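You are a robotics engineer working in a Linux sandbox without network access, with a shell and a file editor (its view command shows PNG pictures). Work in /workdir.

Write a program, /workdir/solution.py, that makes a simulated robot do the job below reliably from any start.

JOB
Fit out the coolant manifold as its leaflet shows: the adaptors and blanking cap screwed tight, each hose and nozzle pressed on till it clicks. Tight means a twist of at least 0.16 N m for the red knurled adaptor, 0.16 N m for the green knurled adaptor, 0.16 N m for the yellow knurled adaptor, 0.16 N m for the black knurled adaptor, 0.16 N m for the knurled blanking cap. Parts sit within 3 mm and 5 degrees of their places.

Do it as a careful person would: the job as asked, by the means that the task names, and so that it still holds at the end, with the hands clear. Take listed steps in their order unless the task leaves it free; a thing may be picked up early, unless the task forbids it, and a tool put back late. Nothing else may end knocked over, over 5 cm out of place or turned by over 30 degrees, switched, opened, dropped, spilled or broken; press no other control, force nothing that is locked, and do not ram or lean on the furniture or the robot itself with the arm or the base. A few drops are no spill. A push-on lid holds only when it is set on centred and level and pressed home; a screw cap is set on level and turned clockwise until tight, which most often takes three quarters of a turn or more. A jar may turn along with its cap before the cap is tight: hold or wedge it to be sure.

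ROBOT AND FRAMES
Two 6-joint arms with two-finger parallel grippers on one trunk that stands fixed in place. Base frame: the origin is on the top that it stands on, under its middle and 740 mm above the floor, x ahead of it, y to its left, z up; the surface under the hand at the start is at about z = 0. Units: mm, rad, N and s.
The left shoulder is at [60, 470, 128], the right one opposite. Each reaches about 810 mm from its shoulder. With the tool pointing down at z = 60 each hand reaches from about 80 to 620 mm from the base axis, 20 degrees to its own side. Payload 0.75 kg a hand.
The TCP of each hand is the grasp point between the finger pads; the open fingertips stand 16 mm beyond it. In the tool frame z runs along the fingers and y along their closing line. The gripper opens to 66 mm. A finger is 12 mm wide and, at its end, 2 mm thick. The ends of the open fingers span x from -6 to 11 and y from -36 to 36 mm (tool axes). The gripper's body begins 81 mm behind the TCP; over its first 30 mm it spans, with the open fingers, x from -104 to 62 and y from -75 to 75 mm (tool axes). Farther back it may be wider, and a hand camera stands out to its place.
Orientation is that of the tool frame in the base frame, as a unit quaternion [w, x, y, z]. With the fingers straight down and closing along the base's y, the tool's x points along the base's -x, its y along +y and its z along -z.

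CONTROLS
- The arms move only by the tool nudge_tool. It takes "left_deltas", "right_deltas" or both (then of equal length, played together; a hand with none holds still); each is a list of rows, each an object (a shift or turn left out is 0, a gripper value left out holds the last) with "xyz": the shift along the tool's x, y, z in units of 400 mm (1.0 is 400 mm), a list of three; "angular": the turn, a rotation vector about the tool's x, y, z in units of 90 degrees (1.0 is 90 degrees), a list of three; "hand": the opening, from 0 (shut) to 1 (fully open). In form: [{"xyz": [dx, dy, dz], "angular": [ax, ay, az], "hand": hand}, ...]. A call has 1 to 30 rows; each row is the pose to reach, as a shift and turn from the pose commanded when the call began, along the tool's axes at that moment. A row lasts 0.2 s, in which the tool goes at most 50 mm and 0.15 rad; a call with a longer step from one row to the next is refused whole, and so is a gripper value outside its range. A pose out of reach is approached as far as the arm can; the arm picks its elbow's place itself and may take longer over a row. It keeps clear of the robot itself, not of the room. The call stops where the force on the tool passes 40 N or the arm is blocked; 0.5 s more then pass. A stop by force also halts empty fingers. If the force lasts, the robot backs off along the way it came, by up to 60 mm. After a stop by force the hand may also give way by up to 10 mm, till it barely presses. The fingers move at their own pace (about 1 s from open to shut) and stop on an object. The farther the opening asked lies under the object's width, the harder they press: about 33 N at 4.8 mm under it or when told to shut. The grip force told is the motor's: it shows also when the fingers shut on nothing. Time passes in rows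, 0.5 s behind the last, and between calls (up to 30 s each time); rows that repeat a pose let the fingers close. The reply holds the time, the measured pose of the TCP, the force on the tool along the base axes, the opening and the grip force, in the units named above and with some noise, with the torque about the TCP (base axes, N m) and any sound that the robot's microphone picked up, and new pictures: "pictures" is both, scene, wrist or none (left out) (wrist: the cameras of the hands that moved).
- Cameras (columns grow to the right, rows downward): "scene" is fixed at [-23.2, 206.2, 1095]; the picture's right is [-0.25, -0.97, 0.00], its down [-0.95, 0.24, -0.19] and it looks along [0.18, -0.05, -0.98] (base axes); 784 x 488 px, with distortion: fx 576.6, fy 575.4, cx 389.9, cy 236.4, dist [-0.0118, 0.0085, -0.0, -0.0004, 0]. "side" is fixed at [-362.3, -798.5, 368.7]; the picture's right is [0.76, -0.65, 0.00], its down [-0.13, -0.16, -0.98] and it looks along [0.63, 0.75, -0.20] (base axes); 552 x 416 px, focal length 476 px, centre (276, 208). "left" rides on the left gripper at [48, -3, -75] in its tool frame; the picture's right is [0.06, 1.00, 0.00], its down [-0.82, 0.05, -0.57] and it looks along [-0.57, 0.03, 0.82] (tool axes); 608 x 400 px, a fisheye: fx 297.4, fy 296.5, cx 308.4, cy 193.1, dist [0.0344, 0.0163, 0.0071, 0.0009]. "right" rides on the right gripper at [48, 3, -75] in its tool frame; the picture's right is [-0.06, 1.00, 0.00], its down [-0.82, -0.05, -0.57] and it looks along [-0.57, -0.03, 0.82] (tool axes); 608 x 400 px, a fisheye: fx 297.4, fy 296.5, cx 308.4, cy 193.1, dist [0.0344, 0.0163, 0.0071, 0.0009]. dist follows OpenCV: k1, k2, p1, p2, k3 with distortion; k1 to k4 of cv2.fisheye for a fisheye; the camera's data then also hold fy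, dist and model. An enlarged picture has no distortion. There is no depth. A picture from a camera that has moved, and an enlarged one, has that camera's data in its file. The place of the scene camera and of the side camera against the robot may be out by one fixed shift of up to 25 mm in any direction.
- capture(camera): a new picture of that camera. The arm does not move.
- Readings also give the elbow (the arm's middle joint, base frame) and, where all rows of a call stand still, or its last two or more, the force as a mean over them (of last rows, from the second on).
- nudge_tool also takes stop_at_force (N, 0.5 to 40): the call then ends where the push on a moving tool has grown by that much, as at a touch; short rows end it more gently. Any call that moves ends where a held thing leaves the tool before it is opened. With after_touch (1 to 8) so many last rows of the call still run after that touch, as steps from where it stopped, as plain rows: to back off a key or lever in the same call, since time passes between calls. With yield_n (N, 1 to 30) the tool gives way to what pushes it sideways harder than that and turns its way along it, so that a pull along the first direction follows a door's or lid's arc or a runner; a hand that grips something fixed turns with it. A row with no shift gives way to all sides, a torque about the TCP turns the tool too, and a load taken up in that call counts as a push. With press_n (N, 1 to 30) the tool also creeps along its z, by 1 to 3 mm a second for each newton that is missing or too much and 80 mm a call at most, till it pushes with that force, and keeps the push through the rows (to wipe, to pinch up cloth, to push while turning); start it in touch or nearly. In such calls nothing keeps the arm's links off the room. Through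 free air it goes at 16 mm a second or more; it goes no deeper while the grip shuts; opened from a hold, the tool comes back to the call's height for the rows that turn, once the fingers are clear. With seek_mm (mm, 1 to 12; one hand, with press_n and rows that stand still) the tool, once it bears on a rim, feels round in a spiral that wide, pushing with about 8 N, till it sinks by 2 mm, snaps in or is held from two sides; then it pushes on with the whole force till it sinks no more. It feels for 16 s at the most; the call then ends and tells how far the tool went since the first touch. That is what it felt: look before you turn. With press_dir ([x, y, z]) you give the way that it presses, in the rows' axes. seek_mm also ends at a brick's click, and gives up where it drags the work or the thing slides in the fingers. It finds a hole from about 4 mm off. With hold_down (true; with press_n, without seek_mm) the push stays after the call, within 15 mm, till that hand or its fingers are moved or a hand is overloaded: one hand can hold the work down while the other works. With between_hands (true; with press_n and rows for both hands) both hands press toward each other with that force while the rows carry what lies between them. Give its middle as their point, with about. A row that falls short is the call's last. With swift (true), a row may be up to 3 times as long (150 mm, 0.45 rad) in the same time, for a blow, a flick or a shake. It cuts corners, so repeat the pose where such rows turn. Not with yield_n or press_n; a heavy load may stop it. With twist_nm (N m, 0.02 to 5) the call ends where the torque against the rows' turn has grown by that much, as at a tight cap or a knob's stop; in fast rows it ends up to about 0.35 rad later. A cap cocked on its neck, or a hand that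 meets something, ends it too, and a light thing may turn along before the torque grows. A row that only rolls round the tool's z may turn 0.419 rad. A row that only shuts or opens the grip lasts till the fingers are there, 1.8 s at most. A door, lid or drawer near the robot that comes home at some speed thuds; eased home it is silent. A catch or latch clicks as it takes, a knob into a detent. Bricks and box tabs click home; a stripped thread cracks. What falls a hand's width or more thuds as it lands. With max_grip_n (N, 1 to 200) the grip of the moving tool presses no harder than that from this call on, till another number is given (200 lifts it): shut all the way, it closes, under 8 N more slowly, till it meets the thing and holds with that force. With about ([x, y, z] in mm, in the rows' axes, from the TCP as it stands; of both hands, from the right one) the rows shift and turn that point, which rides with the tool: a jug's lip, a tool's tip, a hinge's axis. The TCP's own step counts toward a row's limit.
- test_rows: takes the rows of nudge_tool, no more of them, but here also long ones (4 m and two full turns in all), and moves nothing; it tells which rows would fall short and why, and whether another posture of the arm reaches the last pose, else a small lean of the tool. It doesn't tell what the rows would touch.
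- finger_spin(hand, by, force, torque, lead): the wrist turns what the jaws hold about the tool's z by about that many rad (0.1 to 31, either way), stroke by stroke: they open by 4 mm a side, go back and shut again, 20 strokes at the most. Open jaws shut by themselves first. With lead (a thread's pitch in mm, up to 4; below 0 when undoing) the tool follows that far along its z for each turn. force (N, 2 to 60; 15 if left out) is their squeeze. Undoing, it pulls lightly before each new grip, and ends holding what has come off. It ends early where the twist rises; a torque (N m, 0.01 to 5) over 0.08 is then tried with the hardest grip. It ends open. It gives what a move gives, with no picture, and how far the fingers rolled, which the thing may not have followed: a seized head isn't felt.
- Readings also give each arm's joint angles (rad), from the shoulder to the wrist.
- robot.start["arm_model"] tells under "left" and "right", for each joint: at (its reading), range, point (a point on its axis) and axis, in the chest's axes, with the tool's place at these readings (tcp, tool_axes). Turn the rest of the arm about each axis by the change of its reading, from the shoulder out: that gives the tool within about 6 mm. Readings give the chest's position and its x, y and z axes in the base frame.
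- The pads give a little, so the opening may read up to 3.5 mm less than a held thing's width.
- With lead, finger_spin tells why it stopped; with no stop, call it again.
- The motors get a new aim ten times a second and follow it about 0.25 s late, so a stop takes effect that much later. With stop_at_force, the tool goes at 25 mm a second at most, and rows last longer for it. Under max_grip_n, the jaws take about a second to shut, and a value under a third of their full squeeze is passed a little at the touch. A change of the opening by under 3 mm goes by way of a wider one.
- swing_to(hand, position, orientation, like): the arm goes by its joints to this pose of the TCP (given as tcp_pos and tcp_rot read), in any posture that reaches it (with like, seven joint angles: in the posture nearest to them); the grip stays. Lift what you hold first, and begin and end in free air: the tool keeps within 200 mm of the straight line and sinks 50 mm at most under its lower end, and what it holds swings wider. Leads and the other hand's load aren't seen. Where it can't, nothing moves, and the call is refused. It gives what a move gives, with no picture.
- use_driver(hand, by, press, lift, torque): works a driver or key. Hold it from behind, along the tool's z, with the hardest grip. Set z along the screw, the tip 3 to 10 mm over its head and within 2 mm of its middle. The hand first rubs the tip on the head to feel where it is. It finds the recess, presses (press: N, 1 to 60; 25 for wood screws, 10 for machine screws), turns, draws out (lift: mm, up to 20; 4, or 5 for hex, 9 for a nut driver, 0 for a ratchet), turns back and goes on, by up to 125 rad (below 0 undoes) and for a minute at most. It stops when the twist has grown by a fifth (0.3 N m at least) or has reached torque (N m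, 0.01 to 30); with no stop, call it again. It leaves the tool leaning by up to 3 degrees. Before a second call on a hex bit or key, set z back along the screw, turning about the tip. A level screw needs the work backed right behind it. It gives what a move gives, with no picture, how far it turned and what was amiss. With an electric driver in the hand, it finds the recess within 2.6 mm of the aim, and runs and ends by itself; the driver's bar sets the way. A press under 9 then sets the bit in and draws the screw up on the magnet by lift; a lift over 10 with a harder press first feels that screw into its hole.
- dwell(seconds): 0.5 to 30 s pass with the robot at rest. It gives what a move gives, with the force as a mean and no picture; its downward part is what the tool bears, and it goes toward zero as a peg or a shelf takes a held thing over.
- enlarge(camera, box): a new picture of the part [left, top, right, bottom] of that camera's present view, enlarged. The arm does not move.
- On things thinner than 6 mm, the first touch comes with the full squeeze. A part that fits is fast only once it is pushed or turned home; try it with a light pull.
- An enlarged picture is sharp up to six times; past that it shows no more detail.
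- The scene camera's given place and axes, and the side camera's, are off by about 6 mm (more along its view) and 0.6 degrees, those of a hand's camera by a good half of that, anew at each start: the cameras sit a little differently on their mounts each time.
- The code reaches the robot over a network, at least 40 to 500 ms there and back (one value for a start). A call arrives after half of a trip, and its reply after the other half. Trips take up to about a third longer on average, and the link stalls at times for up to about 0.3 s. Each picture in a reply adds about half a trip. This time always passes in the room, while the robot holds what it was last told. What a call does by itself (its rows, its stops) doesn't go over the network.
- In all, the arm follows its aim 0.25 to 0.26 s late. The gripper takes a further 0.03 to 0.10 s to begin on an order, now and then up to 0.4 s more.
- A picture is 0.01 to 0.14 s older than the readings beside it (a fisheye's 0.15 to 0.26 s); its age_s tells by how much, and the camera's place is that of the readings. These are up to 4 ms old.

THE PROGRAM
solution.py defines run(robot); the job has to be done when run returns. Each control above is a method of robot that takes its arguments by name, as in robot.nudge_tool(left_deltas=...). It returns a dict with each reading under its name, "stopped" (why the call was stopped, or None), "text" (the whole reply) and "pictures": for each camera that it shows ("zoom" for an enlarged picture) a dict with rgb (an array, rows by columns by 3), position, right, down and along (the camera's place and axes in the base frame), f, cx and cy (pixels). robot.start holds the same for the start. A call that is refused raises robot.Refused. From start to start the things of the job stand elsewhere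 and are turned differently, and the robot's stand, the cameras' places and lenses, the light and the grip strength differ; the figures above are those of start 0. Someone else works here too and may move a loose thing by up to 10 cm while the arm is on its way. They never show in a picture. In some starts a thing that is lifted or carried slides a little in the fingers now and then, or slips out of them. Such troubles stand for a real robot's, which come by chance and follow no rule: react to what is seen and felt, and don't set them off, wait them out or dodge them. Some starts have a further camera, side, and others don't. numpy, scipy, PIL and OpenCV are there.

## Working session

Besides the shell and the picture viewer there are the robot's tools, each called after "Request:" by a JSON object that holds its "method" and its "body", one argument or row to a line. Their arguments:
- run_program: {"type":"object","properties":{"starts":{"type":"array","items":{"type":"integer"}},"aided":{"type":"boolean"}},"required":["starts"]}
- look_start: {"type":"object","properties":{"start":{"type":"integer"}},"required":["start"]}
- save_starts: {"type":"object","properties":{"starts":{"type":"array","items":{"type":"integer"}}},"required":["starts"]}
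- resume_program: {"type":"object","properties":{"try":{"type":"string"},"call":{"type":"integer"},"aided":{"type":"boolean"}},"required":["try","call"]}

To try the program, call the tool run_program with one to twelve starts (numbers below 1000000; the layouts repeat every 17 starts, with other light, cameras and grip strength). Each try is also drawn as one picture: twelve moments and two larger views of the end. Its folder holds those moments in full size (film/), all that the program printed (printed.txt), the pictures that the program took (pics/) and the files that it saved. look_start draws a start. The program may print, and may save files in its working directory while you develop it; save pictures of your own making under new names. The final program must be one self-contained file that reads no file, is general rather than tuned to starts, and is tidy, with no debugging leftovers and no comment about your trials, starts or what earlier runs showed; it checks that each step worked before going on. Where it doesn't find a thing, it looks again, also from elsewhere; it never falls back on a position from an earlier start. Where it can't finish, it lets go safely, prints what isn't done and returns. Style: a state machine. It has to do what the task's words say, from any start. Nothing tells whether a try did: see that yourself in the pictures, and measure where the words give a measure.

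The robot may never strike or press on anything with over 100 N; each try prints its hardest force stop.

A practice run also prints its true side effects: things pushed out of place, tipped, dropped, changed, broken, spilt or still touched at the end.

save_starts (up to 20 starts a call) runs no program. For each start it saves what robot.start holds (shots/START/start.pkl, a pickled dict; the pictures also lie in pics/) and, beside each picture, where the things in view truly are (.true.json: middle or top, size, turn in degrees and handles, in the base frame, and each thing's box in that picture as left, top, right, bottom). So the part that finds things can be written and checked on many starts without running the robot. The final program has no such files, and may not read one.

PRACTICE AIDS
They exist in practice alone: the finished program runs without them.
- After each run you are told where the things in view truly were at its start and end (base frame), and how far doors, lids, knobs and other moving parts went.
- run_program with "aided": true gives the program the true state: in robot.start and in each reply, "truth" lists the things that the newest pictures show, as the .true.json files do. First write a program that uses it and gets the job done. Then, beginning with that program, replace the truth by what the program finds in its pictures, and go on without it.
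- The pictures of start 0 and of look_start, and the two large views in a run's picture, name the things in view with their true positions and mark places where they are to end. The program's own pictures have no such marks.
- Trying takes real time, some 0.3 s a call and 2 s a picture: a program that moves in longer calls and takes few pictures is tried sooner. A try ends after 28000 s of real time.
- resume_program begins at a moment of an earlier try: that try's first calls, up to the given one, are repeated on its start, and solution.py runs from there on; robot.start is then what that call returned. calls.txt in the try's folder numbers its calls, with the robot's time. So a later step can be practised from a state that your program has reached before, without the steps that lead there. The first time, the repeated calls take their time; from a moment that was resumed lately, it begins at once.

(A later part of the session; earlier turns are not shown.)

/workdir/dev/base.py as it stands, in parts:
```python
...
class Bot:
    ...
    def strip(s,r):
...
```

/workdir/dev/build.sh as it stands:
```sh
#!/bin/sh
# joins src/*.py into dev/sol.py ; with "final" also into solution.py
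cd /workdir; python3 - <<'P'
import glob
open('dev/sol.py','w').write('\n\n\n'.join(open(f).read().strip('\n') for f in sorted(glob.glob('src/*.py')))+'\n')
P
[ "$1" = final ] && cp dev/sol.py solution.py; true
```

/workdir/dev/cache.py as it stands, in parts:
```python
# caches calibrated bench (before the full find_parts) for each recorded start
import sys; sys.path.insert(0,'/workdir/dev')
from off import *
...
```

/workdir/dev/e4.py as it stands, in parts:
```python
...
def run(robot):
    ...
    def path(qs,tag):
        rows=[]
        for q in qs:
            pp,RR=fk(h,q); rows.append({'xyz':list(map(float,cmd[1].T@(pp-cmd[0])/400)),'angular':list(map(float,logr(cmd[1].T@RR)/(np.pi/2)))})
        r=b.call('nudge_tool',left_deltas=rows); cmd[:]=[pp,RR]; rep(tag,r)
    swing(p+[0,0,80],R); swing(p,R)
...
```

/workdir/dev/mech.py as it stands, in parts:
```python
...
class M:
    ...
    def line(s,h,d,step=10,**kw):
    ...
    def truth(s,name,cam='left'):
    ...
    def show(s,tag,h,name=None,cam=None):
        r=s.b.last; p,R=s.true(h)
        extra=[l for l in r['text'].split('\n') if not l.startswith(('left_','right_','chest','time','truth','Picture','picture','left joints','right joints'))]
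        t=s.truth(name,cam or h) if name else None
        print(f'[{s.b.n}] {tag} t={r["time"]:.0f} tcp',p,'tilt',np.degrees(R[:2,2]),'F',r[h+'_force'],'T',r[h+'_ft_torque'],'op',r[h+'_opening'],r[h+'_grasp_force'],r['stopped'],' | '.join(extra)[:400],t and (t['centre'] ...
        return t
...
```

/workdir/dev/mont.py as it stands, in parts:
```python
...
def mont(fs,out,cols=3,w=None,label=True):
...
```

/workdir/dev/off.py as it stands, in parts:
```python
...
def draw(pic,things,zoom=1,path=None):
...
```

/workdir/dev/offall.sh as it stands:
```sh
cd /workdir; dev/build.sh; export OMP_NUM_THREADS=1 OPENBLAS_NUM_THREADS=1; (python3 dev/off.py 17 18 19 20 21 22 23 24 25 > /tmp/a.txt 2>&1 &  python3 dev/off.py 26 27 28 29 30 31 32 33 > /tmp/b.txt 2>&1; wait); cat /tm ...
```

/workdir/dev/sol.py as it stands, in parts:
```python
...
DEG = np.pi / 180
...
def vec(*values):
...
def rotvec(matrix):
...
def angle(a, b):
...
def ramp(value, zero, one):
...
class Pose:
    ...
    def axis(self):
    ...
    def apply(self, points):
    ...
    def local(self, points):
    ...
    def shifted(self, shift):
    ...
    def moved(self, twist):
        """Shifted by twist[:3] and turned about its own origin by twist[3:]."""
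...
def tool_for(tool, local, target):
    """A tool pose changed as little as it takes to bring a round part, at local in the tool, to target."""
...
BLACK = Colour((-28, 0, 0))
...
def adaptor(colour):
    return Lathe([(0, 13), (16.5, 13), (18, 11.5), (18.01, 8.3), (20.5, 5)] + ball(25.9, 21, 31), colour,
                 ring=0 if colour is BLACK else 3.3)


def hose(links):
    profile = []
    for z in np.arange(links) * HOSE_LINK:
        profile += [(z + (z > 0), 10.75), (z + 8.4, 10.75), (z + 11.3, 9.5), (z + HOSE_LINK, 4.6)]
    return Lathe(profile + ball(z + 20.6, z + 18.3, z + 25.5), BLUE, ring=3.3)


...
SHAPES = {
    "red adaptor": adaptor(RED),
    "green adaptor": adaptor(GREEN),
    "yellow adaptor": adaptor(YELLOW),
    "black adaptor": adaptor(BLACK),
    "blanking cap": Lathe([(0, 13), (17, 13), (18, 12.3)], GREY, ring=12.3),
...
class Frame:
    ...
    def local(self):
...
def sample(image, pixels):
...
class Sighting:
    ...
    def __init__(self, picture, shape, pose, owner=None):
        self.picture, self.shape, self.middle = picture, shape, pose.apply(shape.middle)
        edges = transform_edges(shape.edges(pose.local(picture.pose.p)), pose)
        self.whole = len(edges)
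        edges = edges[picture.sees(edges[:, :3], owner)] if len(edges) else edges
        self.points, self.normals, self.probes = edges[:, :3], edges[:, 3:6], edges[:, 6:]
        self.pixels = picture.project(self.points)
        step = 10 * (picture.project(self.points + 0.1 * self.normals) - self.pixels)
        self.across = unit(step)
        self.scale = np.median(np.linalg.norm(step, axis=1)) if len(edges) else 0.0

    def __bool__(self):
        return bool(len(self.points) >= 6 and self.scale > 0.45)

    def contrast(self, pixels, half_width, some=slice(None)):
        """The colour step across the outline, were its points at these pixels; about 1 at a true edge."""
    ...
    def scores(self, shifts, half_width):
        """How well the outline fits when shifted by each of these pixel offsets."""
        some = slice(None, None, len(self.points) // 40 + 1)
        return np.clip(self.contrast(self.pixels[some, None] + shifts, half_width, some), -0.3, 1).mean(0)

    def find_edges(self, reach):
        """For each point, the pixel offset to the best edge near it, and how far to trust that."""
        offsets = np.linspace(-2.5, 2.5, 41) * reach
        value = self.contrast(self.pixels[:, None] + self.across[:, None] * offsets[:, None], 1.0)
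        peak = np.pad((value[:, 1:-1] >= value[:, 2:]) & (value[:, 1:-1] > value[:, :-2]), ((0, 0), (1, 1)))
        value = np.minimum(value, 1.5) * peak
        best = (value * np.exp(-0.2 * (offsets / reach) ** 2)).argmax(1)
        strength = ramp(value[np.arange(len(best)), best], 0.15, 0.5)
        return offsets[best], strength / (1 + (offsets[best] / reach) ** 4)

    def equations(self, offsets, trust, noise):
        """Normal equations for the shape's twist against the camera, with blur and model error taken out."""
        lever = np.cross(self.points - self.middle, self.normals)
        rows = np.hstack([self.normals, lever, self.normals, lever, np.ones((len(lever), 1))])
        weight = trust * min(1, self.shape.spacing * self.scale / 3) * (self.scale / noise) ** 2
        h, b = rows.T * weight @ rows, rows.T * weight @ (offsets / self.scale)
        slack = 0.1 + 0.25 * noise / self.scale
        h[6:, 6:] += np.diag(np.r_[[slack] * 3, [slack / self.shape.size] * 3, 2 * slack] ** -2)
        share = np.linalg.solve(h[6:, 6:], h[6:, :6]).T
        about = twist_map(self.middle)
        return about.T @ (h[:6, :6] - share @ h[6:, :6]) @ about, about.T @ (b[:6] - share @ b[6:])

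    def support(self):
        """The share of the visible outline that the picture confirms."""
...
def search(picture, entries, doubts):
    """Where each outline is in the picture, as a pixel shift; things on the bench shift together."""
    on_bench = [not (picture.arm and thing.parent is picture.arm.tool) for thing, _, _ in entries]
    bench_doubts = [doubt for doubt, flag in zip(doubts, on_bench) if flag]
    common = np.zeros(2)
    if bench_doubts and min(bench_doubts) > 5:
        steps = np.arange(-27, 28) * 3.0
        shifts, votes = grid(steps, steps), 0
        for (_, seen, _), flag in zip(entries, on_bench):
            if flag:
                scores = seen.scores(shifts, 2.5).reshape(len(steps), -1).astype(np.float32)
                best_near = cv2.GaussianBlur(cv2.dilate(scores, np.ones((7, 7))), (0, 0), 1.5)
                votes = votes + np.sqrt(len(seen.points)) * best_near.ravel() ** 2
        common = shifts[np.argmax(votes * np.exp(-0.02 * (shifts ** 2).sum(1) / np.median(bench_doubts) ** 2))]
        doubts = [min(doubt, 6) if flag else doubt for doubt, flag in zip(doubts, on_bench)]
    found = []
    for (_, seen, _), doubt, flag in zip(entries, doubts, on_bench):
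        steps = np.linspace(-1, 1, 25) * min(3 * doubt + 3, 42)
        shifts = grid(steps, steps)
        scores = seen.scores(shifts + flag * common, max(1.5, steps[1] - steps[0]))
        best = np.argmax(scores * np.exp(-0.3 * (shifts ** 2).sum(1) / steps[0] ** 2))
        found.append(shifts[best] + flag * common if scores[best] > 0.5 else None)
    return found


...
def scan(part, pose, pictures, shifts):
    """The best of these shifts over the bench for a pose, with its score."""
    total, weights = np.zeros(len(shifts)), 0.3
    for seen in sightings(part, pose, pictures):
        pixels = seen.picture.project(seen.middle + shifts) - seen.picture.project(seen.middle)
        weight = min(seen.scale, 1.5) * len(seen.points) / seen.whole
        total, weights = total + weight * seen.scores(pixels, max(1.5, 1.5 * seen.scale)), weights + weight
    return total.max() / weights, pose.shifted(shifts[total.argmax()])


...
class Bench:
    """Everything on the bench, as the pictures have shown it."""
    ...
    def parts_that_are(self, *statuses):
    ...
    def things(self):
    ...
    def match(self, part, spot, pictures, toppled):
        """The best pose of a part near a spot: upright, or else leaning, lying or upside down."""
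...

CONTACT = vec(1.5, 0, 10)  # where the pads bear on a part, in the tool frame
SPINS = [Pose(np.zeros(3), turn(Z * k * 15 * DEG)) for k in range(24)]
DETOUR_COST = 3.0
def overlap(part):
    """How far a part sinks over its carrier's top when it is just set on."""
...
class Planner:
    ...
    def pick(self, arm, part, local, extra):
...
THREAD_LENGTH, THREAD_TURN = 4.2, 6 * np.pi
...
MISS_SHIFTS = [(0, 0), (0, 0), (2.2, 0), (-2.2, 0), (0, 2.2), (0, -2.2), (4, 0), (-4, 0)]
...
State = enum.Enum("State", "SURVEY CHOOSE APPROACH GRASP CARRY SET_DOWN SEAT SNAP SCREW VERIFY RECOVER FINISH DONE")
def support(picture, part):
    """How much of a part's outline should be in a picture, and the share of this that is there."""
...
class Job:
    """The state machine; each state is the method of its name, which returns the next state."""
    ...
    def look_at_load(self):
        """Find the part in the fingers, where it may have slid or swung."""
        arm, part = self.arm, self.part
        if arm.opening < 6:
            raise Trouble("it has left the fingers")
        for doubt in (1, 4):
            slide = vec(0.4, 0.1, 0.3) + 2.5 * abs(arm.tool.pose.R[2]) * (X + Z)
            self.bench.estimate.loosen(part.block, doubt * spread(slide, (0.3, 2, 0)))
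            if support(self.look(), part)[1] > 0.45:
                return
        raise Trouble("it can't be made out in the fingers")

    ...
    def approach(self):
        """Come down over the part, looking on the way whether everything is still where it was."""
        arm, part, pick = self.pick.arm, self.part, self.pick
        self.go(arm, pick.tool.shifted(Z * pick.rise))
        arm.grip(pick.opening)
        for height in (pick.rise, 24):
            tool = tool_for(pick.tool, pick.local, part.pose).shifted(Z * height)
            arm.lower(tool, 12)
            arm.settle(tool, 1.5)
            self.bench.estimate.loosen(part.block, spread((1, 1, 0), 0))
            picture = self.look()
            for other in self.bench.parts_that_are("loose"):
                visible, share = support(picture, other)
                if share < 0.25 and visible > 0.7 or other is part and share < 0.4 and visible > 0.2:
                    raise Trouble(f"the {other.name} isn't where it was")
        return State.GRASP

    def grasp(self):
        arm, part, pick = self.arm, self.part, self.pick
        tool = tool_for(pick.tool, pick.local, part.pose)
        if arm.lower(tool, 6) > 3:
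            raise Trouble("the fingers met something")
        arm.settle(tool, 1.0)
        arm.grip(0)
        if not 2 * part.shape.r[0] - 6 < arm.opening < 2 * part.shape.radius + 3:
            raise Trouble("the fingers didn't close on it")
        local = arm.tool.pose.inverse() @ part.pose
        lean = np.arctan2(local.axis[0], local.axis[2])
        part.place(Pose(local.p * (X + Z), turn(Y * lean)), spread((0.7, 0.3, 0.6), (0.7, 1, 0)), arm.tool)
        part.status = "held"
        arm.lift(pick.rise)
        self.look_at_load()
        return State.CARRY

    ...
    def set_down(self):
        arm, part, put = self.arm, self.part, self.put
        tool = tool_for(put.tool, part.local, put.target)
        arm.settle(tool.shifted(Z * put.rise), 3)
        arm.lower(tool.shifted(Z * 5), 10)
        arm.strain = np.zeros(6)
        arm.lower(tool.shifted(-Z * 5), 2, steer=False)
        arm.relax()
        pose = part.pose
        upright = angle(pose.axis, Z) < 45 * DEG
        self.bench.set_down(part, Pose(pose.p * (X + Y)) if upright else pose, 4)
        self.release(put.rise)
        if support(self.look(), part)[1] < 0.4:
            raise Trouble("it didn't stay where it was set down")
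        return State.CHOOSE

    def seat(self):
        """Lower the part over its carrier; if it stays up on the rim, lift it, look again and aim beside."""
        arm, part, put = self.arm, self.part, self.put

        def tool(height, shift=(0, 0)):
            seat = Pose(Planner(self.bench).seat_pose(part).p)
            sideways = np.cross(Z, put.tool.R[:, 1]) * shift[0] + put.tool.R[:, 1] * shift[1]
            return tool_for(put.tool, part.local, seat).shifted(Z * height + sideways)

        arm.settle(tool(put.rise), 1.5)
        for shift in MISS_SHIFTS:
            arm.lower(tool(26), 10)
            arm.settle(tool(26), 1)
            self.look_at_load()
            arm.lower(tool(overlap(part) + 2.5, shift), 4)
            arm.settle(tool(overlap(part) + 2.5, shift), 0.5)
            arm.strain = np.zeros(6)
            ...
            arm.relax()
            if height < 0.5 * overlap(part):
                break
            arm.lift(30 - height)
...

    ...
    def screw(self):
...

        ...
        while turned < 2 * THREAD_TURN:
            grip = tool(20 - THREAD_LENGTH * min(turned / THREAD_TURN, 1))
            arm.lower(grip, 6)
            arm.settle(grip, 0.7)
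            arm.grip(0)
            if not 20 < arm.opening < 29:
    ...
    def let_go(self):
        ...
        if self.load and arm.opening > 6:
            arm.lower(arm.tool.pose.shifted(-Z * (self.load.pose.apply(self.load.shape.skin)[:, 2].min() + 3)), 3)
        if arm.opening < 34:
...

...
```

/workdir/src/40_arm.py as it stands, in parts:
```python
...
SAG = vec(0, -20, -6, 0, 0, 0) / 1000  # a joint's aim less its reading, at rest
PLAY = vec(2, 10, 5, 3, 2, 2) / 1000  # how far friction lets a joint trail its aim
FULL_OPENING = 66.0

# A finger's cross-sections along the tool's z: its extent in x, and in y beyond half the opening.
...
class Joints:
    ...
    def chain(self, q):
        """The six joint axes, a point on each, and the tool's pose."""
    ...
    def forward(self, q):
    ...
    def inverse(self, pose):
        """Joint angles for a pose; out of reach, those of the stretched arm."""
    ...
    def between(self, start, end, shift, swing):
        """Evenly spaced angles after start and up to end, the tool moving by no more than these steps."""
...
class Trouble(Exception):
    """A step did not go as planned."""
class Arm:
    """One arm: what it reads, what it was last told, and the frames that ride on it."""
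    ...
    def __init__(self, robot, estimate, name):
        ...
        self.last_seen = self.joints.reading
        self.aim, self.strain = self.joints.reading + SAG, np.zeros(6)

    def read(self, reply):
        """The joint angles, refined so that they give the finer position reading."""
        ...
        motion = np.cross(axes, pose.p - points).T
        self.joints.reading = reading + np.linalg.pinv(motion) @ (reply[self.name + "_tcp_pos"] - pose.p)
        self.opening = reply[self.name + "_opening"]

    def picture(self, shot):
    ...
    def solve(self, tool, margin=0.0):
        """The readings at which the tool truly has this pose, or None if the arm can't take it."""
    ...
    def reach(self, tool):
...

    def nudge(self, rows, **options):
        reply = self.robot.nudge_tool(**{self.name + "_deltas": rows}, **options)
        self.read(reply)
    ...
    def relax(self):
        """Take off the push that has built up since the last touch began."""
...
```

View /workdir/v/a.png

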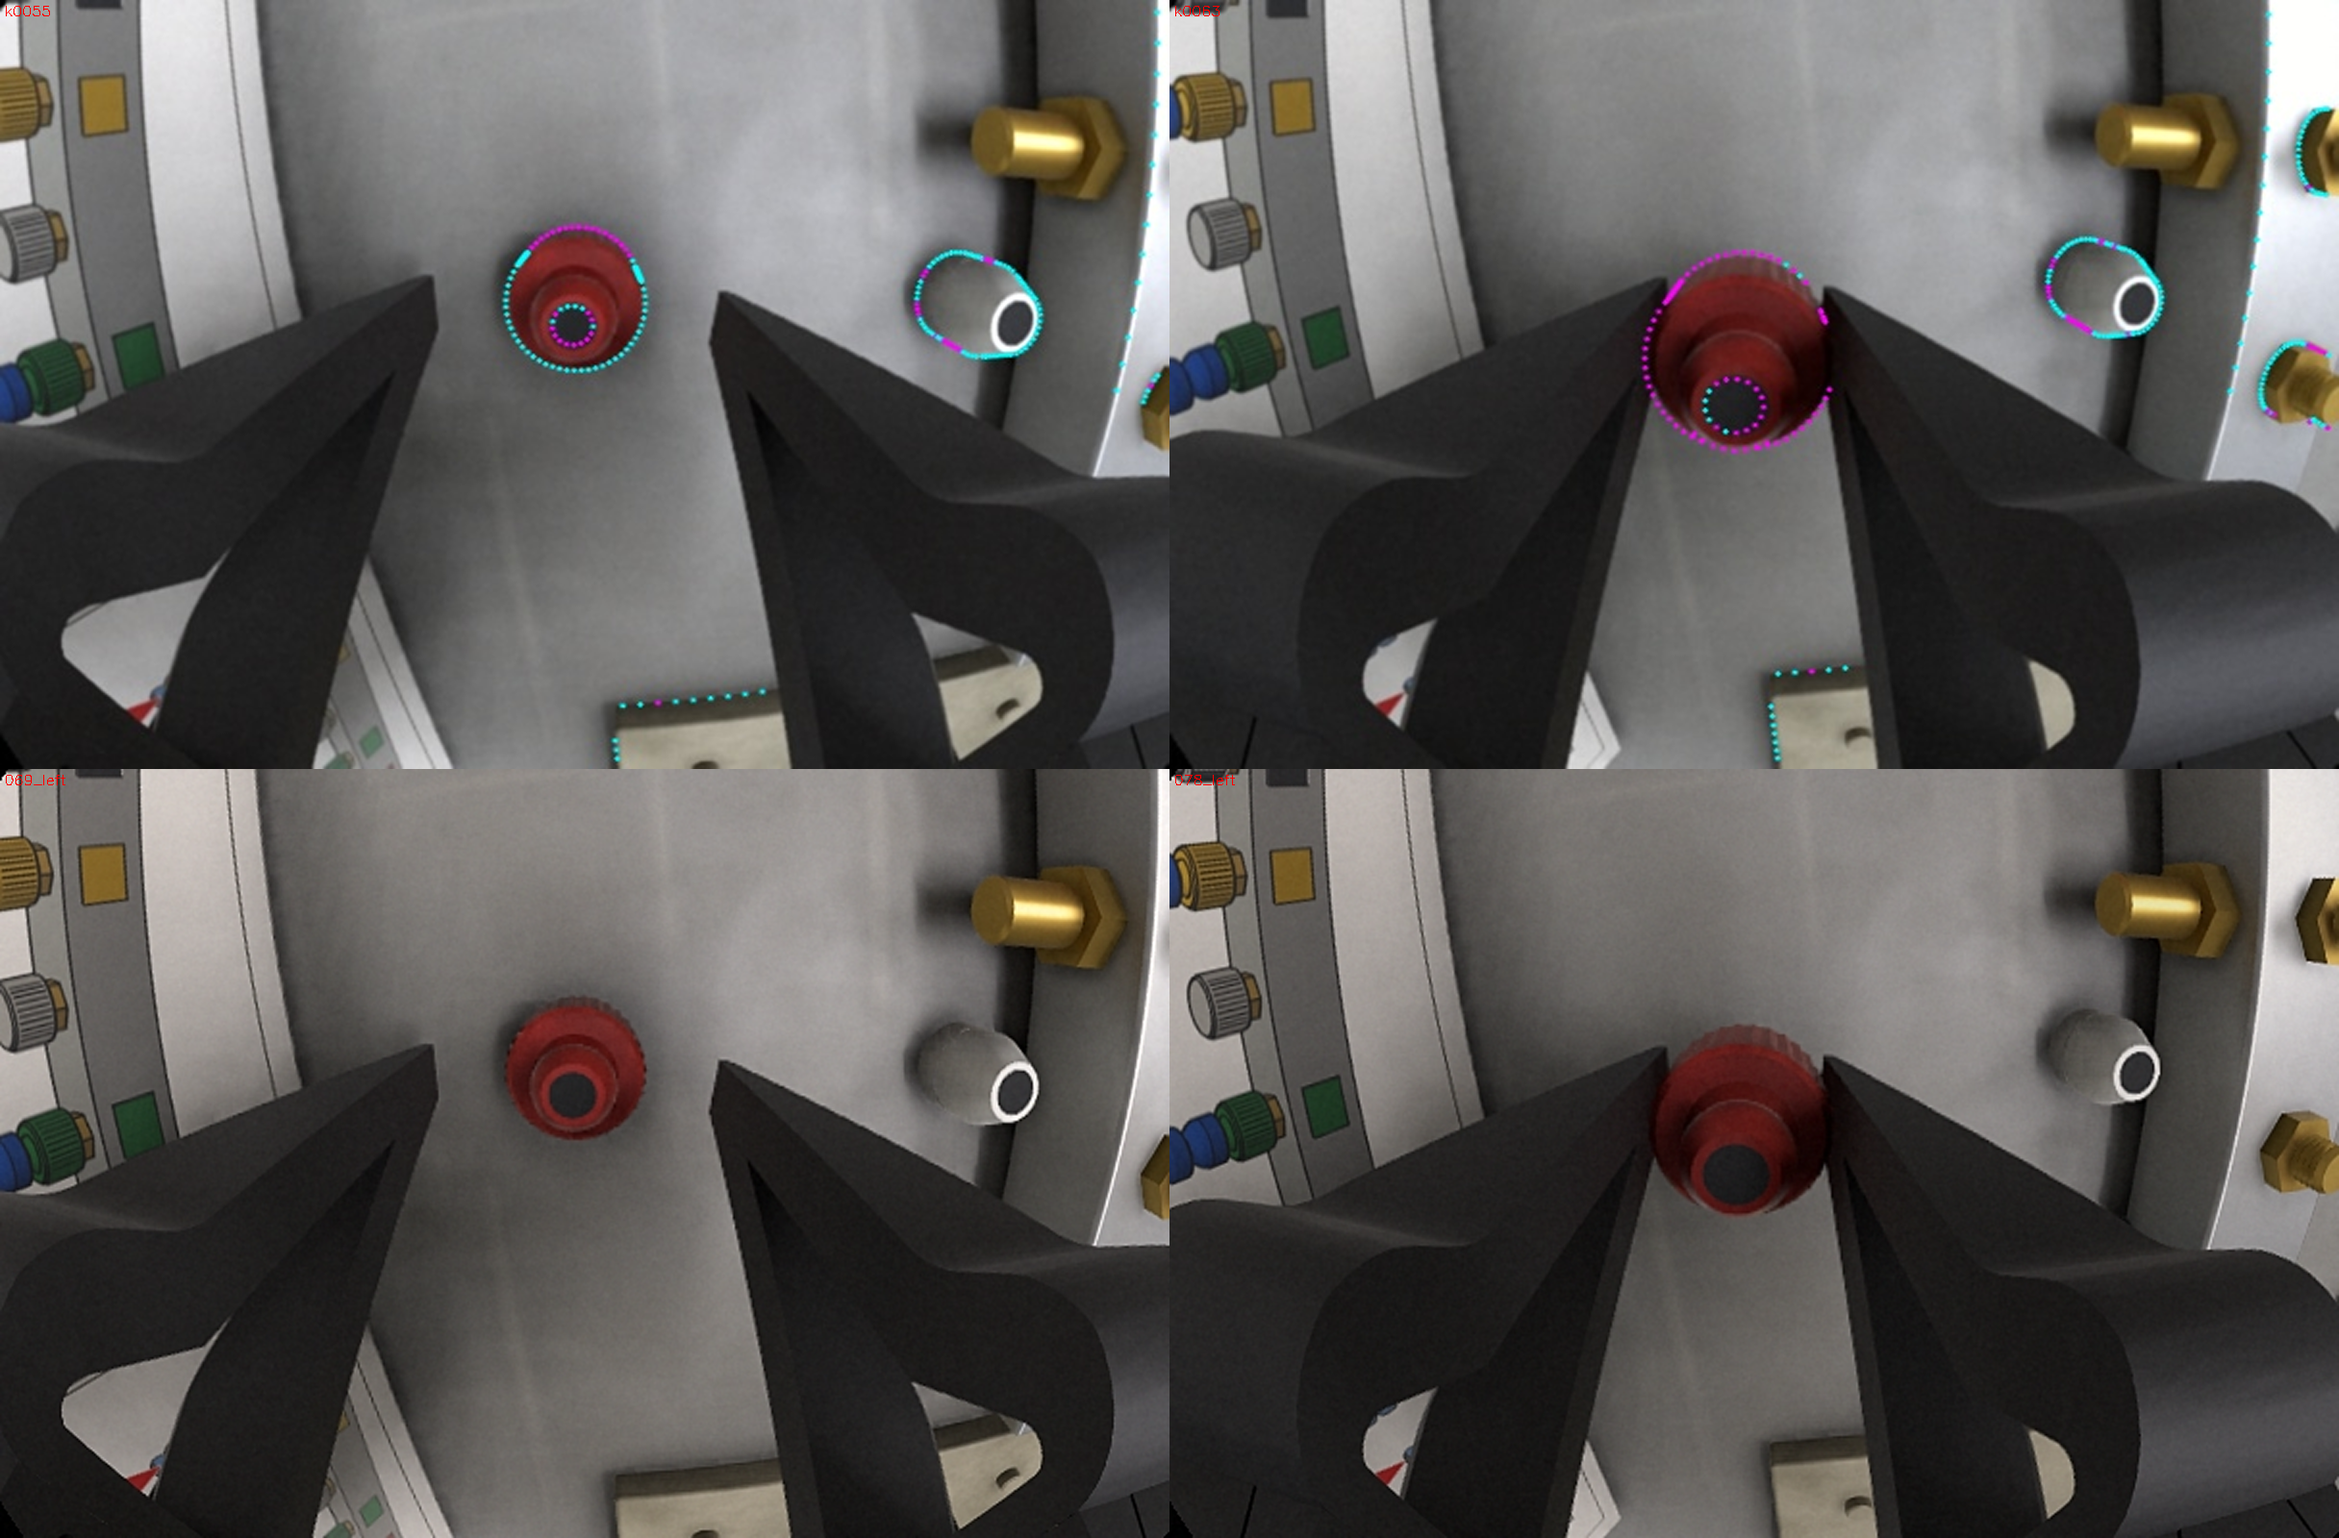

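```bash
cd /workdir && df -h . | tail -1 && du -sh runs && python3 - <<'P'
import re
def sub(path, old, new):
    s=open(path).read(); assert s.count(old)==1,(path,old,s.count(old)); open(path,'w').write(s.replace(old,new))
m='src/30_model.py'
sub(m,"""        self.scale = np.median(np.linalg.norm(step, axis=1)) if len(edges) else 0.0
""","""        self.scale = np.median(np.linalg.norm(step, axis=1)) if len(edges) else 0.0
        self.grain = max(1.0, self.scale / 2)
        if len(edges):  # colours are fainter in the shade
            light = np.median(sample(picture.lab, self.pixels[:, None])[..., 0])
            self.probes[:, 1:3] *= np.clip(62 / (light + 16), 1, 1.8)
""")
sub(m,"""        offsets = np.linspace(-2.5, 2.5, 41) * reach
        value = self.contrast(self.pixels[:, None] + self.across[:, None] * offsets[:, None], 1.0)
""","""        reach = reach * self.grain
        offsets = np.linspace(-2.5, 2.5, 41) * reach
        value = self.contrast(self.pixels[:, None] + self.across[:, None] * offsets[:, None], self.grain)
""")
sub(m,"""        lever = np.cross(self.points - self.middle, self.normals)
""","""        noise, lever = noise * self.grain, np.cross(self.points - self.middle, self.normals)
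""")
sub(m,"""self.contrast(self.pixels[some, None] + shifts, half_width, some), -0.3, 1).mean(0)""","""self.contrast(self.pixels[some, None] + shifts, half_width * self.grain, some), -0.3, 1).mean(0)""")
sub(m,"""        return np.clip(self.contrast(self.pixels[some, None] + shifts, half_width * self.grain, some), -0.3, 1).mean(0)""","""        contrast = self.contrast(self.pixels[some, None] + shifts, max(half_width, 1.5 * self.grain), some)
        return np.clip(contrast, -0.3, 1).mean(0)""")
sub(m,"max(1.5, steps[1] - steps[0]))","steps[1] - steps[0])")
sub('src/50_bench.py',"max(1.5, 1.5 * seen.scale))","1.5 * seen.scale)")
s='src/20_shapes.py'
sub(s,"ring=0 if colour is BLACK else 3.3","ring=0 if colour is BLACK else 3.7")
sub(s,"BLUE, ring=3.3","BLUE, ring=3.7")

a='src/40_arm.py'
t=open(a).read()
i=t.index("    def nudge(self, rows")
t=t[:i]+'''    def fine_step(self, reading, point, shift):
        """The change of angles that shifts a point of the tool with the waist and the elbow left at rest."""
        axes, points, pose = self.joints.chain(reading + self.joints.offsets)
        motion = np.cross(axes, pose.apply(point) - points).T * FINE_JOINTS
        change = np.linalg.solve(motion.T @ motion + 25 ** 2 * np.eye(6), motion.T @ shift)
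        change[5] = -(change @ axes) @ axes[5]
        return change

    def above(self, tool, height):
        """The pose over this one from which fine steps lead down to it."""
        reading = self.reach(tool)
        reading = reading + self.fine_step(reading, CONTACT, Z * height)
        return self.joints.forward(reading + self.joints.offsets) @ self.tool.local

    def nudge(self, rows, **options):
        reply = self.robot.nudge_tool(**{self.name + "_deltas": rows}, **options)
        self.read(reply)
        if reply["stopped"] or options:
            self.aim = self.joints.reading + SAG
        if reply["stopped"] and not options:
            raise Trouble(reply["stopped"])
        return reply

    def send(self, aims):
        for first in range(0, len(aims), 24):
            base, some = self.joints.forward(self.aim).inverse(), aims[first:first + 24]
            self.aim = some[-1]
            self.nudge([{"xyz": (step.p / 400).tolist(), "angular": (rotvec(step.R) / (np.pi / 2)).tolist()}
                        for step in (base @ self.joints.forward(aim) for aim in some)])

    def follow(self, readings):
        """Move through these readings, taking up a joint's play wherever it turns round."""
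        last = self.joints.reading
        trail = np.clip(self.aim - SAG - last, -PLAY, PLAY)
        self.aim, aims = last + SAG + trail, []
        for reading in readings:
            trail = trail + (np.sign(reading - last) * PLAY - trail) * ramp(abs(reading - last), 0, 0.004)
            aims.append(reading + SAG + trail)
            last = reading
        self.send(aims)

    def creep(self, point, shift):
        self.send([self.aim + np.clip(self.fine_step(self.joints.reading, point, shift), -0.04, 0.04)])

    def travel(self, postures):
        readings = [self.joints.reading]
        for posture in postures:
            readings += self.joints.between(readings[-1], posture, 32, 0.1) + [posture]
        self.follow(readings[1:])

    def settle(self, tool, tolerance, point=CONTACT):
        """Bring a point of the tool over its place: roughly with the whole arm, then finely with the wrist."""
        for attempt in range(7):
            now = self.tool.pose
            error = tool.apply(point) - now.apply(point)
            sideways = np.linalg.norm(error[:2])
            if attempt < 3 and (sideways > 4 or abs(error[2]) > 5 or angle(now.axis, tool.axis) > 2 * DEG):
                self.glide(tool)
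            elif sideways > tolerance:
                self.creep(point, error * (X + Y))

    def glide(self, tool):
        """Go to a pose near by, slowly and in a straight line."""
        start = self.tool.pose
        twist = np.r_[tool.p - start.p, rotvec(tool.R @ start.R.T)]
        count = int(max(np.linalg.norm(twist[:3]) / 7, np.linalg.norm(twist[3:]) / 0.04)) + 1
        readings = [self.solve(start.moved(twist * k / count)) for k in range(1, count)]
        readings = [self.joints.reading] + [q for q in readings if q is not None] + [self.reach(tool)]
        self.follow([q for a, b in zip(readings, readings[1:]) for q in self.joints.between(a, b, 20, 0.08)])

    def lift(self, rise):
        """Go straight up, as far as the arm can."""
        start, reading = self.tool.pose, self.joints.reading
        readings = [self.solve(start.shifted(Z * z)) for z in np.r_[2, 5, 10:rise:10, rise]]
        readings = list(itertools.takewhile(lambda q: q is not None and abs(q - reading).max() < 1.5, readings))
        if readings:
            self.follow(readings + readings[-1:])

    def lower(self, tool, point=CONTACT, unsteered=0.0):
        """Creep down to a pose until the hand is there or is held up; returns the height that is left."""
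        goal, lag, under_way = tool.apply(point), 0.0, False
        lever = np.linalg.norm((goal - self.joints.shoulder)[:2])
        error = goal - self.tool.pose.apply(point)
        while error[2] < -1 and lag < lever * (STALL + 2 * PLAY[1] * (not under_way)):
            drop = np.clip(-error[2] / 4, lever / 250, 5)
            self.creep(point, 0.7 * error * (X + Y) * (-error[2] > unsteered) - Z * drop)
            last, error = error, goal - self.tool.pose.apply(point)
            sunk = error[2] - last[2]
            lag = max(lag + drop - sunk, 0) if under_way or sunk < 1 else 0.0
            under_way |= sunk >= 1
        if error[2] < -1:
            self.creep(point, Z * lever * STALL)
        return -error[2]

    def grip(self, opening):
        self.nudge([{"hand": opening / FULL_OPENING}] * 2)

    def roll(self, by, **options):
        """Turn the hand about its own axis, clockwise as seen from behind."""
        steps = np.linspace(0, by, int(abs(by) / 0.35) + 2)[1:]
        self.aim = self.aim + vec(0, 0, 0, 0, 0, by)
        return self.nudge([{"angular": [0, 0, step / (np.pi / 2)]} for step in steps], **options)
'''
t=t.replace('''PLAY = vec(2, 10, 5, 3, 2, 2) / 1000  # how far friction lets a joint trail its aim
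FULL_OPENING = 66.0
''','''PLAY = vec(2, 8, 3, 1, 1, 1) / 1000  # how far friction lets a joint trail its aim
STALL = 0.014  # the shoulder trails by this much more only if the hand is held up
FINE_JOINTS = vec(0, 1, 0, 1, 1, 0)
FULL_OPENING = 66.0
CONTACT = vec(1.5, 0, 10)  # where the pads bear on a part, in the tool frame
''').replace("self.aim, self.strain = self.joints.reading + SAG, np.zeros(6)","self.aim = self.joints.reading + SAG")
open(a,'w').write(t)
sub('src/60_plan.py',"CONTACT = vec(1.5, 0, 10)  # where the pads bear on a part, in the tool frame\n","")

j='src/70_job.py'
sub(j,"""            slide = vec(0.4, 0.1, 0.3) + 2.5 * abs(arm.tool.pose.R[2]) * (X + Z)
""","""            slide = vec(0.15, 0.1, 0.1) + 1.5 * abs(arm.tool.pose.R[2]) * (X + Z)
""")
sub(j,"""        for height in (pick.rise, 24):
            tool = tool_for(pick.tool, pick.local, part.pose).shifted(Z * height)
            arm.lower(tool, 12)
            arm.settle(tool, 1.5)
""","""        for near in (False, True):
            tool = tool_for(pick.tool, pick.local, part.pose)
            arm.settle(arm.above(tool, 18) if near else tool.shifted(Z * pick.rise), 1.5)
""")
sub(j,"""        if arm.lower(tool, 6) > 3:
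            raise Trouble("the fingers met something")
        arm.settle(tool, 1.0)
""","""        if arm.lower(tool) > 3:
            raise Trouble("the fingers met something")
        arm.settle(tool, 0.7)
""")
sub(j,"""        arm.settle(tool.shifted(Z * put.rise), 3)
        arm.lower(tool.shifted(Z * 5), 10)
        arm.strain = np.zeros(6)
        arm.lower(tool.shifted(-Z * 5), 2, steer=False)
        arm.relax()
""","""        arm.settle(arm.above(tool, 14), 4)
        arm.lower(tool.shifted(-Z * 6), unsteered=np.inf)
""")
t=open(j).read()
i,k=t.index("        arm.settle(tool(put.rise), 1.5)"),t.index("            if height < 0.5 * overlap(part):")
t=t[:i]+'''        arm.settle(tool(put.rise), 3)
        for shift in MISS_SHIFTS:
            arm.settle(arm.above(tool(0), overlap(part) + 14), 2)
            self.look_at_load()
            foot = part.local.p
            arm.settle(arm.above(tool(0, shift), overlap(part) + 12), 0.6, foot)
            height = arm.lower(tool(-4, shift), foot, unsteered=overlap(part) + 4) - 4
'''+t[k:]
open(j,'w').write(t)
sub(j,"""            arm.strain = np.zeros(6)
            arm.relax()
        self.enter""","""            arm.creep(CONTACT, -Z * 12)
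        self.enter""")
sub(j,"""            grip = tool(20 - THREAD_LENGTH * min(turned / THREAD_TURN, 1))
            arm.lower(grip, 6)
            arm.settle(grip, 0.7)
""","""            arm.settle(tool(20 - THREAD_LENGTH * min(turned / THREAD_TURN, 1)), 0.7)
""")
sub(j,"""            arm.lower(arm.tool.pose.shifted(-Z * (self.load.pose.apply(self.load.shape.skin)[:, 2].min() + 3)), 3)""",
"""            arm.lower(arm.tool.pose.shifted(-Z * (self.load.pose.apply(self.load.shape.skin)[:, 2].min() + 3)))""")
P
cat > dev/spy.py <<'P'
# development wrapper: logs states, calls and (aided) truth against the estimate
import sys,time,pickle,traceback,os,gzip,resource; sys.path.insert(0,'/workdir/dev')
import sol
from sol import *
np.set_printoptions(precision=1,suppress=True,linewidth=200)
def tname(n): return n.replace('knurled ','')
def known():
    d={k:v for k,v in vars(sol).items() if isinstance(v,(Colour,Lathe,Block))}; d.update({'S:'+k:v for k,v in SHAPES.items()}); return d
def dump(obj,path):
    ids={id(v):k for k,v in known().items()}
    class P(pickle.Pickler):
        def persistent_id(s,o): return 'robot' if isinstance(o,Spy) else ids.get(id(o))
    with gzip.open(path,'wb',1) as f: P(f).dump(obj)
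def load(path,robot=None):
    d=dict(known(),robot=robot)
    class U(pickle.Unpickler):
        def persistent_load(s,k): return d[k]
    return U(gzip.open(path,'rb')).load()
class Spy:
    def __init__(s,r): s.r=r; s.start=r.start; s.Refused=r.Refused; s.n=0; s.truth={}; s.fresh={}; s.t=0; s.log=open('log.txt','w'); s.moves=[]; s.shot=None
    def say(s,*a): print(f'[{s.n} {s.t:.0f}]',*a,file=s.log,flush=True)
    def __getattr__(s,name):
        def f(**kw):
            s.n+=1; r=getattr(s.r,name)(**kw); s.t=r.get('time',s.t)
            if 'truth' in r: s.fresh={tname(t['name']):t for t in r['truth']}; s.truth.update(s.fresh)
            if name=='nudge_tool':
                h='left' if 'left_deltas' in kw else 'right'
                s.moves.append((s.n,h,kw,{k:v for k,v in r.items() if k.startswith(h) or k in('time','stopped')}))
                extra=[l for l in r['text'].split('\n') if l.strip() and not l.startswith(('left_','right_','chest','time','left joints','right joints'))]
                if extra or r['stopped']: s.say('   reply',r['stopped'],' | '.join(extra)[:200])
            return r
        return f
def run(robot,only=None,stop=None,resume=None,keep=True):
    spy=Spy(robot); t0=time.time(); say=spy.say; box={}
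    def wrap_state(n):
        f=getattr(Job,n)
        def g(job):
            b=job.bench
            if n=='choose': dump((job,spy.truth),f'state{spy.n:04d}.gz')
            say(n.upper(),job.part.name if job.part and n!='choose' else '',*(['real %.0f'%(time.time()-t0)] if n=='choose' else []))
            try: r=f(job)
            except (Trouble,spy.Refused) as e: say('TROUBLE',e); raise
            if n=='survey':
                say(' found',[(p.name,p.status,round(p.match.support,2) if hasattr(p,'match') else 0,round(angle(p.pose.axis,Z)/DEG)) for p in b.parts.values() if p.status in('lost','loose') and (p.status=='lost' or p.match.support<.65 or angle(p.pose.axis,Z)>.1)])
                for p in b.parts.values():
                    if only and p.name not in only: p.tries=99
            if n=='choose' and r is State.APPROACH:
                k,u=job.pick,job.put
                say(' plan',job.part.name,k.arm.name,'at',job.part.pose.p,'tilt %.0f'%(angle(job.part.pose.axis,Z)/DEG),'lean %.0f'%(np.arctan2(-k.local.axis[0],-k.local.axis[2])/DEG),'h %.0f'%np.linalg.norm(k.local.p-CONTACT),'open',k.opening,'cost %.1f %.1f'%(k.cost,u.cost),'fit' if u.onto_carrier else ('bench',u.target.p,round(angle(u.target.axis,Z)/DEG)))
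            if n=='grasp': say(' opening',job.arm.opening)
            if stop and stop(job,n): return State.DONE
            return r
        setattr(Job,n,g)
    for st in State:
        if st is not State.DONE: wrap_state(st.name.lower())
    absorb0=Bench.absorb
    def absorb2(b,pic):
        job=box['job']; p=job.part
        if not p: return absorb0(b,pic)
        before=p.local if p.status=='held' else None; was=p.middle
        if keep: dump((job,spy.truth,pic.lab.astype(np.float16),{k:v for k,v in vars(pic).items() if k!='lab'}),f'look{spy.n:04d}.gz')
        absorb0(b,pic)
        v,sh=support(pic,p); msg=f'  look v{v:.2f} s{sh:.2f}'
        if before: msg+=f' inhand {p.local.p} d{p.local.p-before.p} ax{p.local.axis[:2]/DEG}'
        t=spy.fresh.get(p.name)
        if t:
            ref=[(q.middle-spy.truth[q.name]['centre'],np.linalg.norm(q.middle-p.middle)) for q in b.parts_that_are('loose','fitted') if q is not p and q.name in spy.truth]
            w=np.array([1/(30+d)**2*(np.linalg.norm(e)<14) for e,d in ref]); off=w@np.array([e for e,_ in ref])/w.sum()
            msg+=f" err{p.middle-off-t['centre']} tilt {angle(p.pose.axis,Z)/DEG:.1f}/{t['tilt']} z{t['centre'][2]:.0f}"
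        low=[(q.name,round(a,2),round(c,2)) for q in b.parts_that_are('loose','fitted') for a,c in [support(pic,q)] if a>.5 and c<.45 and q is not p]
        say(msg,low or '')
        from off import draw
        cv2.imwrite(f'k{spy.n:04d}.jpg',draw(pic,b.things(),1))
    Bench.absorb=absorb2
    lower,settle=Arm.lower,Arm.settle
    def lower2(a,tool,point=CONTACT,**kw):
        n=spy.n; k=len(spy.moves); z=a.tool.pose.p[2]; off=z-a.joints.forward(a.joints.reading).p[2]; g=lower(a,tool,point,**kw)
        say(f'  lower n{spy.n-n}',a.tool.pose.apply(point)-tool.apply(point),'ax%.1f'%(angle(a.tool.pose.axis,tool.axis)/DEG),np.array([z]+[m[3][a.name+'_tcp_pos'][2]+off for m in spy.moves[k:]])-tool.p[2])
        return g
    def settle2(a,tool,tolerance,point=CONTACT):
        n=spy.n; e=a.tool.pose.apply(point)-tool.apply(point); settle(a,tool,tolerance,point)
        if spy.n>n: say(f'  settle{tolerance} n{spy.n-n}',e,'->',a.tool.pose.apply(point)-tool.apply(point),'ax%.1f'%(angle(a.tool.pose.axis,tool.axis)/DEG))
    Arm.lower,Arm.settle=lower2,settle2
    if resume:
        job,spy.truth=load(resume,spy); first=[1]; sv=Job.survey
        def once(job):
            if first: first.pop(); return State.CHOOSE
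            return sv(job)
        Job.survey=once
    else: job=Job(spy)
    box['job']=job
    try: job.run()
    except Exception: say(traceback.format_exc()); print(traceback.format_exc()[-900:])
    finally: pickle.dump(spy.moves,open('moves.pkl','wb'))
    print('calls',spy.n,'t',spy.t,'real %.0f'%(time.time()-t0),'fitted',len(job.bench.parts_that_are('fitted')),'MB',resource.getrusage(0).ru_maxrss//1024)
P
cat > solution.py <<'P'
import sys; sys.path.insert(0,'/workdir/dev'); import spy
def run(robot): spy.run(robot, only=['red adaptor','longest hose','cone nozzle'], stop=lambda job,n: job.troubles>=2)
P
dev/build.sh; head -30 runs/020_start3/calls.txt | cut -c1-150
```

```text
/dev/vda        252G  3.6G   78G   5% /
781M	runs
1 2.4 s nudge_tool
2 5.6 s nudge_tool
3 5.8 s capture
4 6.0 s enlarge
5 6.2 s enlarge
6 6.4 s enlarge
7 6.7 s enlarge
8 6.9 s enlarge
9 7.1 s enlarge
10 11.4 s nudge_tool
11 13.6 s nudge_tool
12 13.7 s capture
13 16.3 s nudge_tool
14 16.4 s capture
15 19.7 s nudge_tool
16 19.9 s capture
17 24.8 s nudge_tool
18 24.9 s capture
19 30.6 s nudge_tool
20 33.4 s nudge_tool
21 33.5 s capture
22 37.6 s nudge_tool
23 37.8 s capture
24 39.1 s nudge_tool
25 44.0 s nudge_tool
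26 46.9 s nudge_tool
27 47.0 s capture
28 49.3 s nudge_tool
29 49.5 s capture
30 53.5 s nudge_tool
```

```bash
cd /workdir && sh dev/offall.sh
```

```text
17 fx48 37s scale 1.006 yaw -0.1 mad [0.1 0.1 0.3] 
18 fx48 62s scale 1.005 yaw 0.6 mad [0.1 0.4 0.4] needle nozzle:[ 0.2 -0.4 -0.3]t0/0 s0.58 v5.0
19 fx48 52s scale 1.008 yaw 0.5 mad [0.2 0.1 0.2] 
20 fx48 38s scale 1.005 yaw -0.4 mad [0.1 0.1 0.4] 
21 fx48 37s scale 1.007 yaw 0.4 mad [0.1 0.1 0.2] 
22 fx48 35s scale 1.006 yaw 0.0 mad [0.1 0.2 0.4] stub nozzle:BAD[ 0.4 -0.8 -3.3]t115/113 s0.87 v5.0
23 fx48 45s scale 1.005 yaw 0.3 mad [0.3 0.1 0.4] needle nozzle:[ 0.3  0.1 -0.7]t1/0 s0.59 v6.6
24 fx48 36s scale 1.004 yaw 0.6 mad [0.1 0.1 0.3] 
25 fx48 41s scale 1.006 yaw 0.3 mad [0.1 0.3 0.4] blanking cap:BAD[ -5.5 -14.3 -15.5]t17/17 s0.74 v6.1
26 fx48 50s scale 1.005 yaw 0.1 mad [0.2 0.1 0.4] 
27 fx48 37s scale 1.006 yaw 0.4 mad [0.1 0.2 0.4] 
28 fx48 40s scale 1.004 yaw 0.4 mad [0.1 0.1 0.4] 
29 fx48 44s scale 1.005 yaw 0.1 mad [0.1 0.1 0.4] 
30 fx48 53s scale 1.006 yaw -0.8 mad [0.1 0.2 0.4] 
31 fx48 36s scale 1.006 yaw 0.4 mad [0.1 0.2 0.4] 
32 fx48 35s scale 1.005 yaw -0.2 mad [0.1 0.1 0.4] 
33 fx48 33s scale 1.007 yaw 0.2 mad [0.2 0.2 0.3] 
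```

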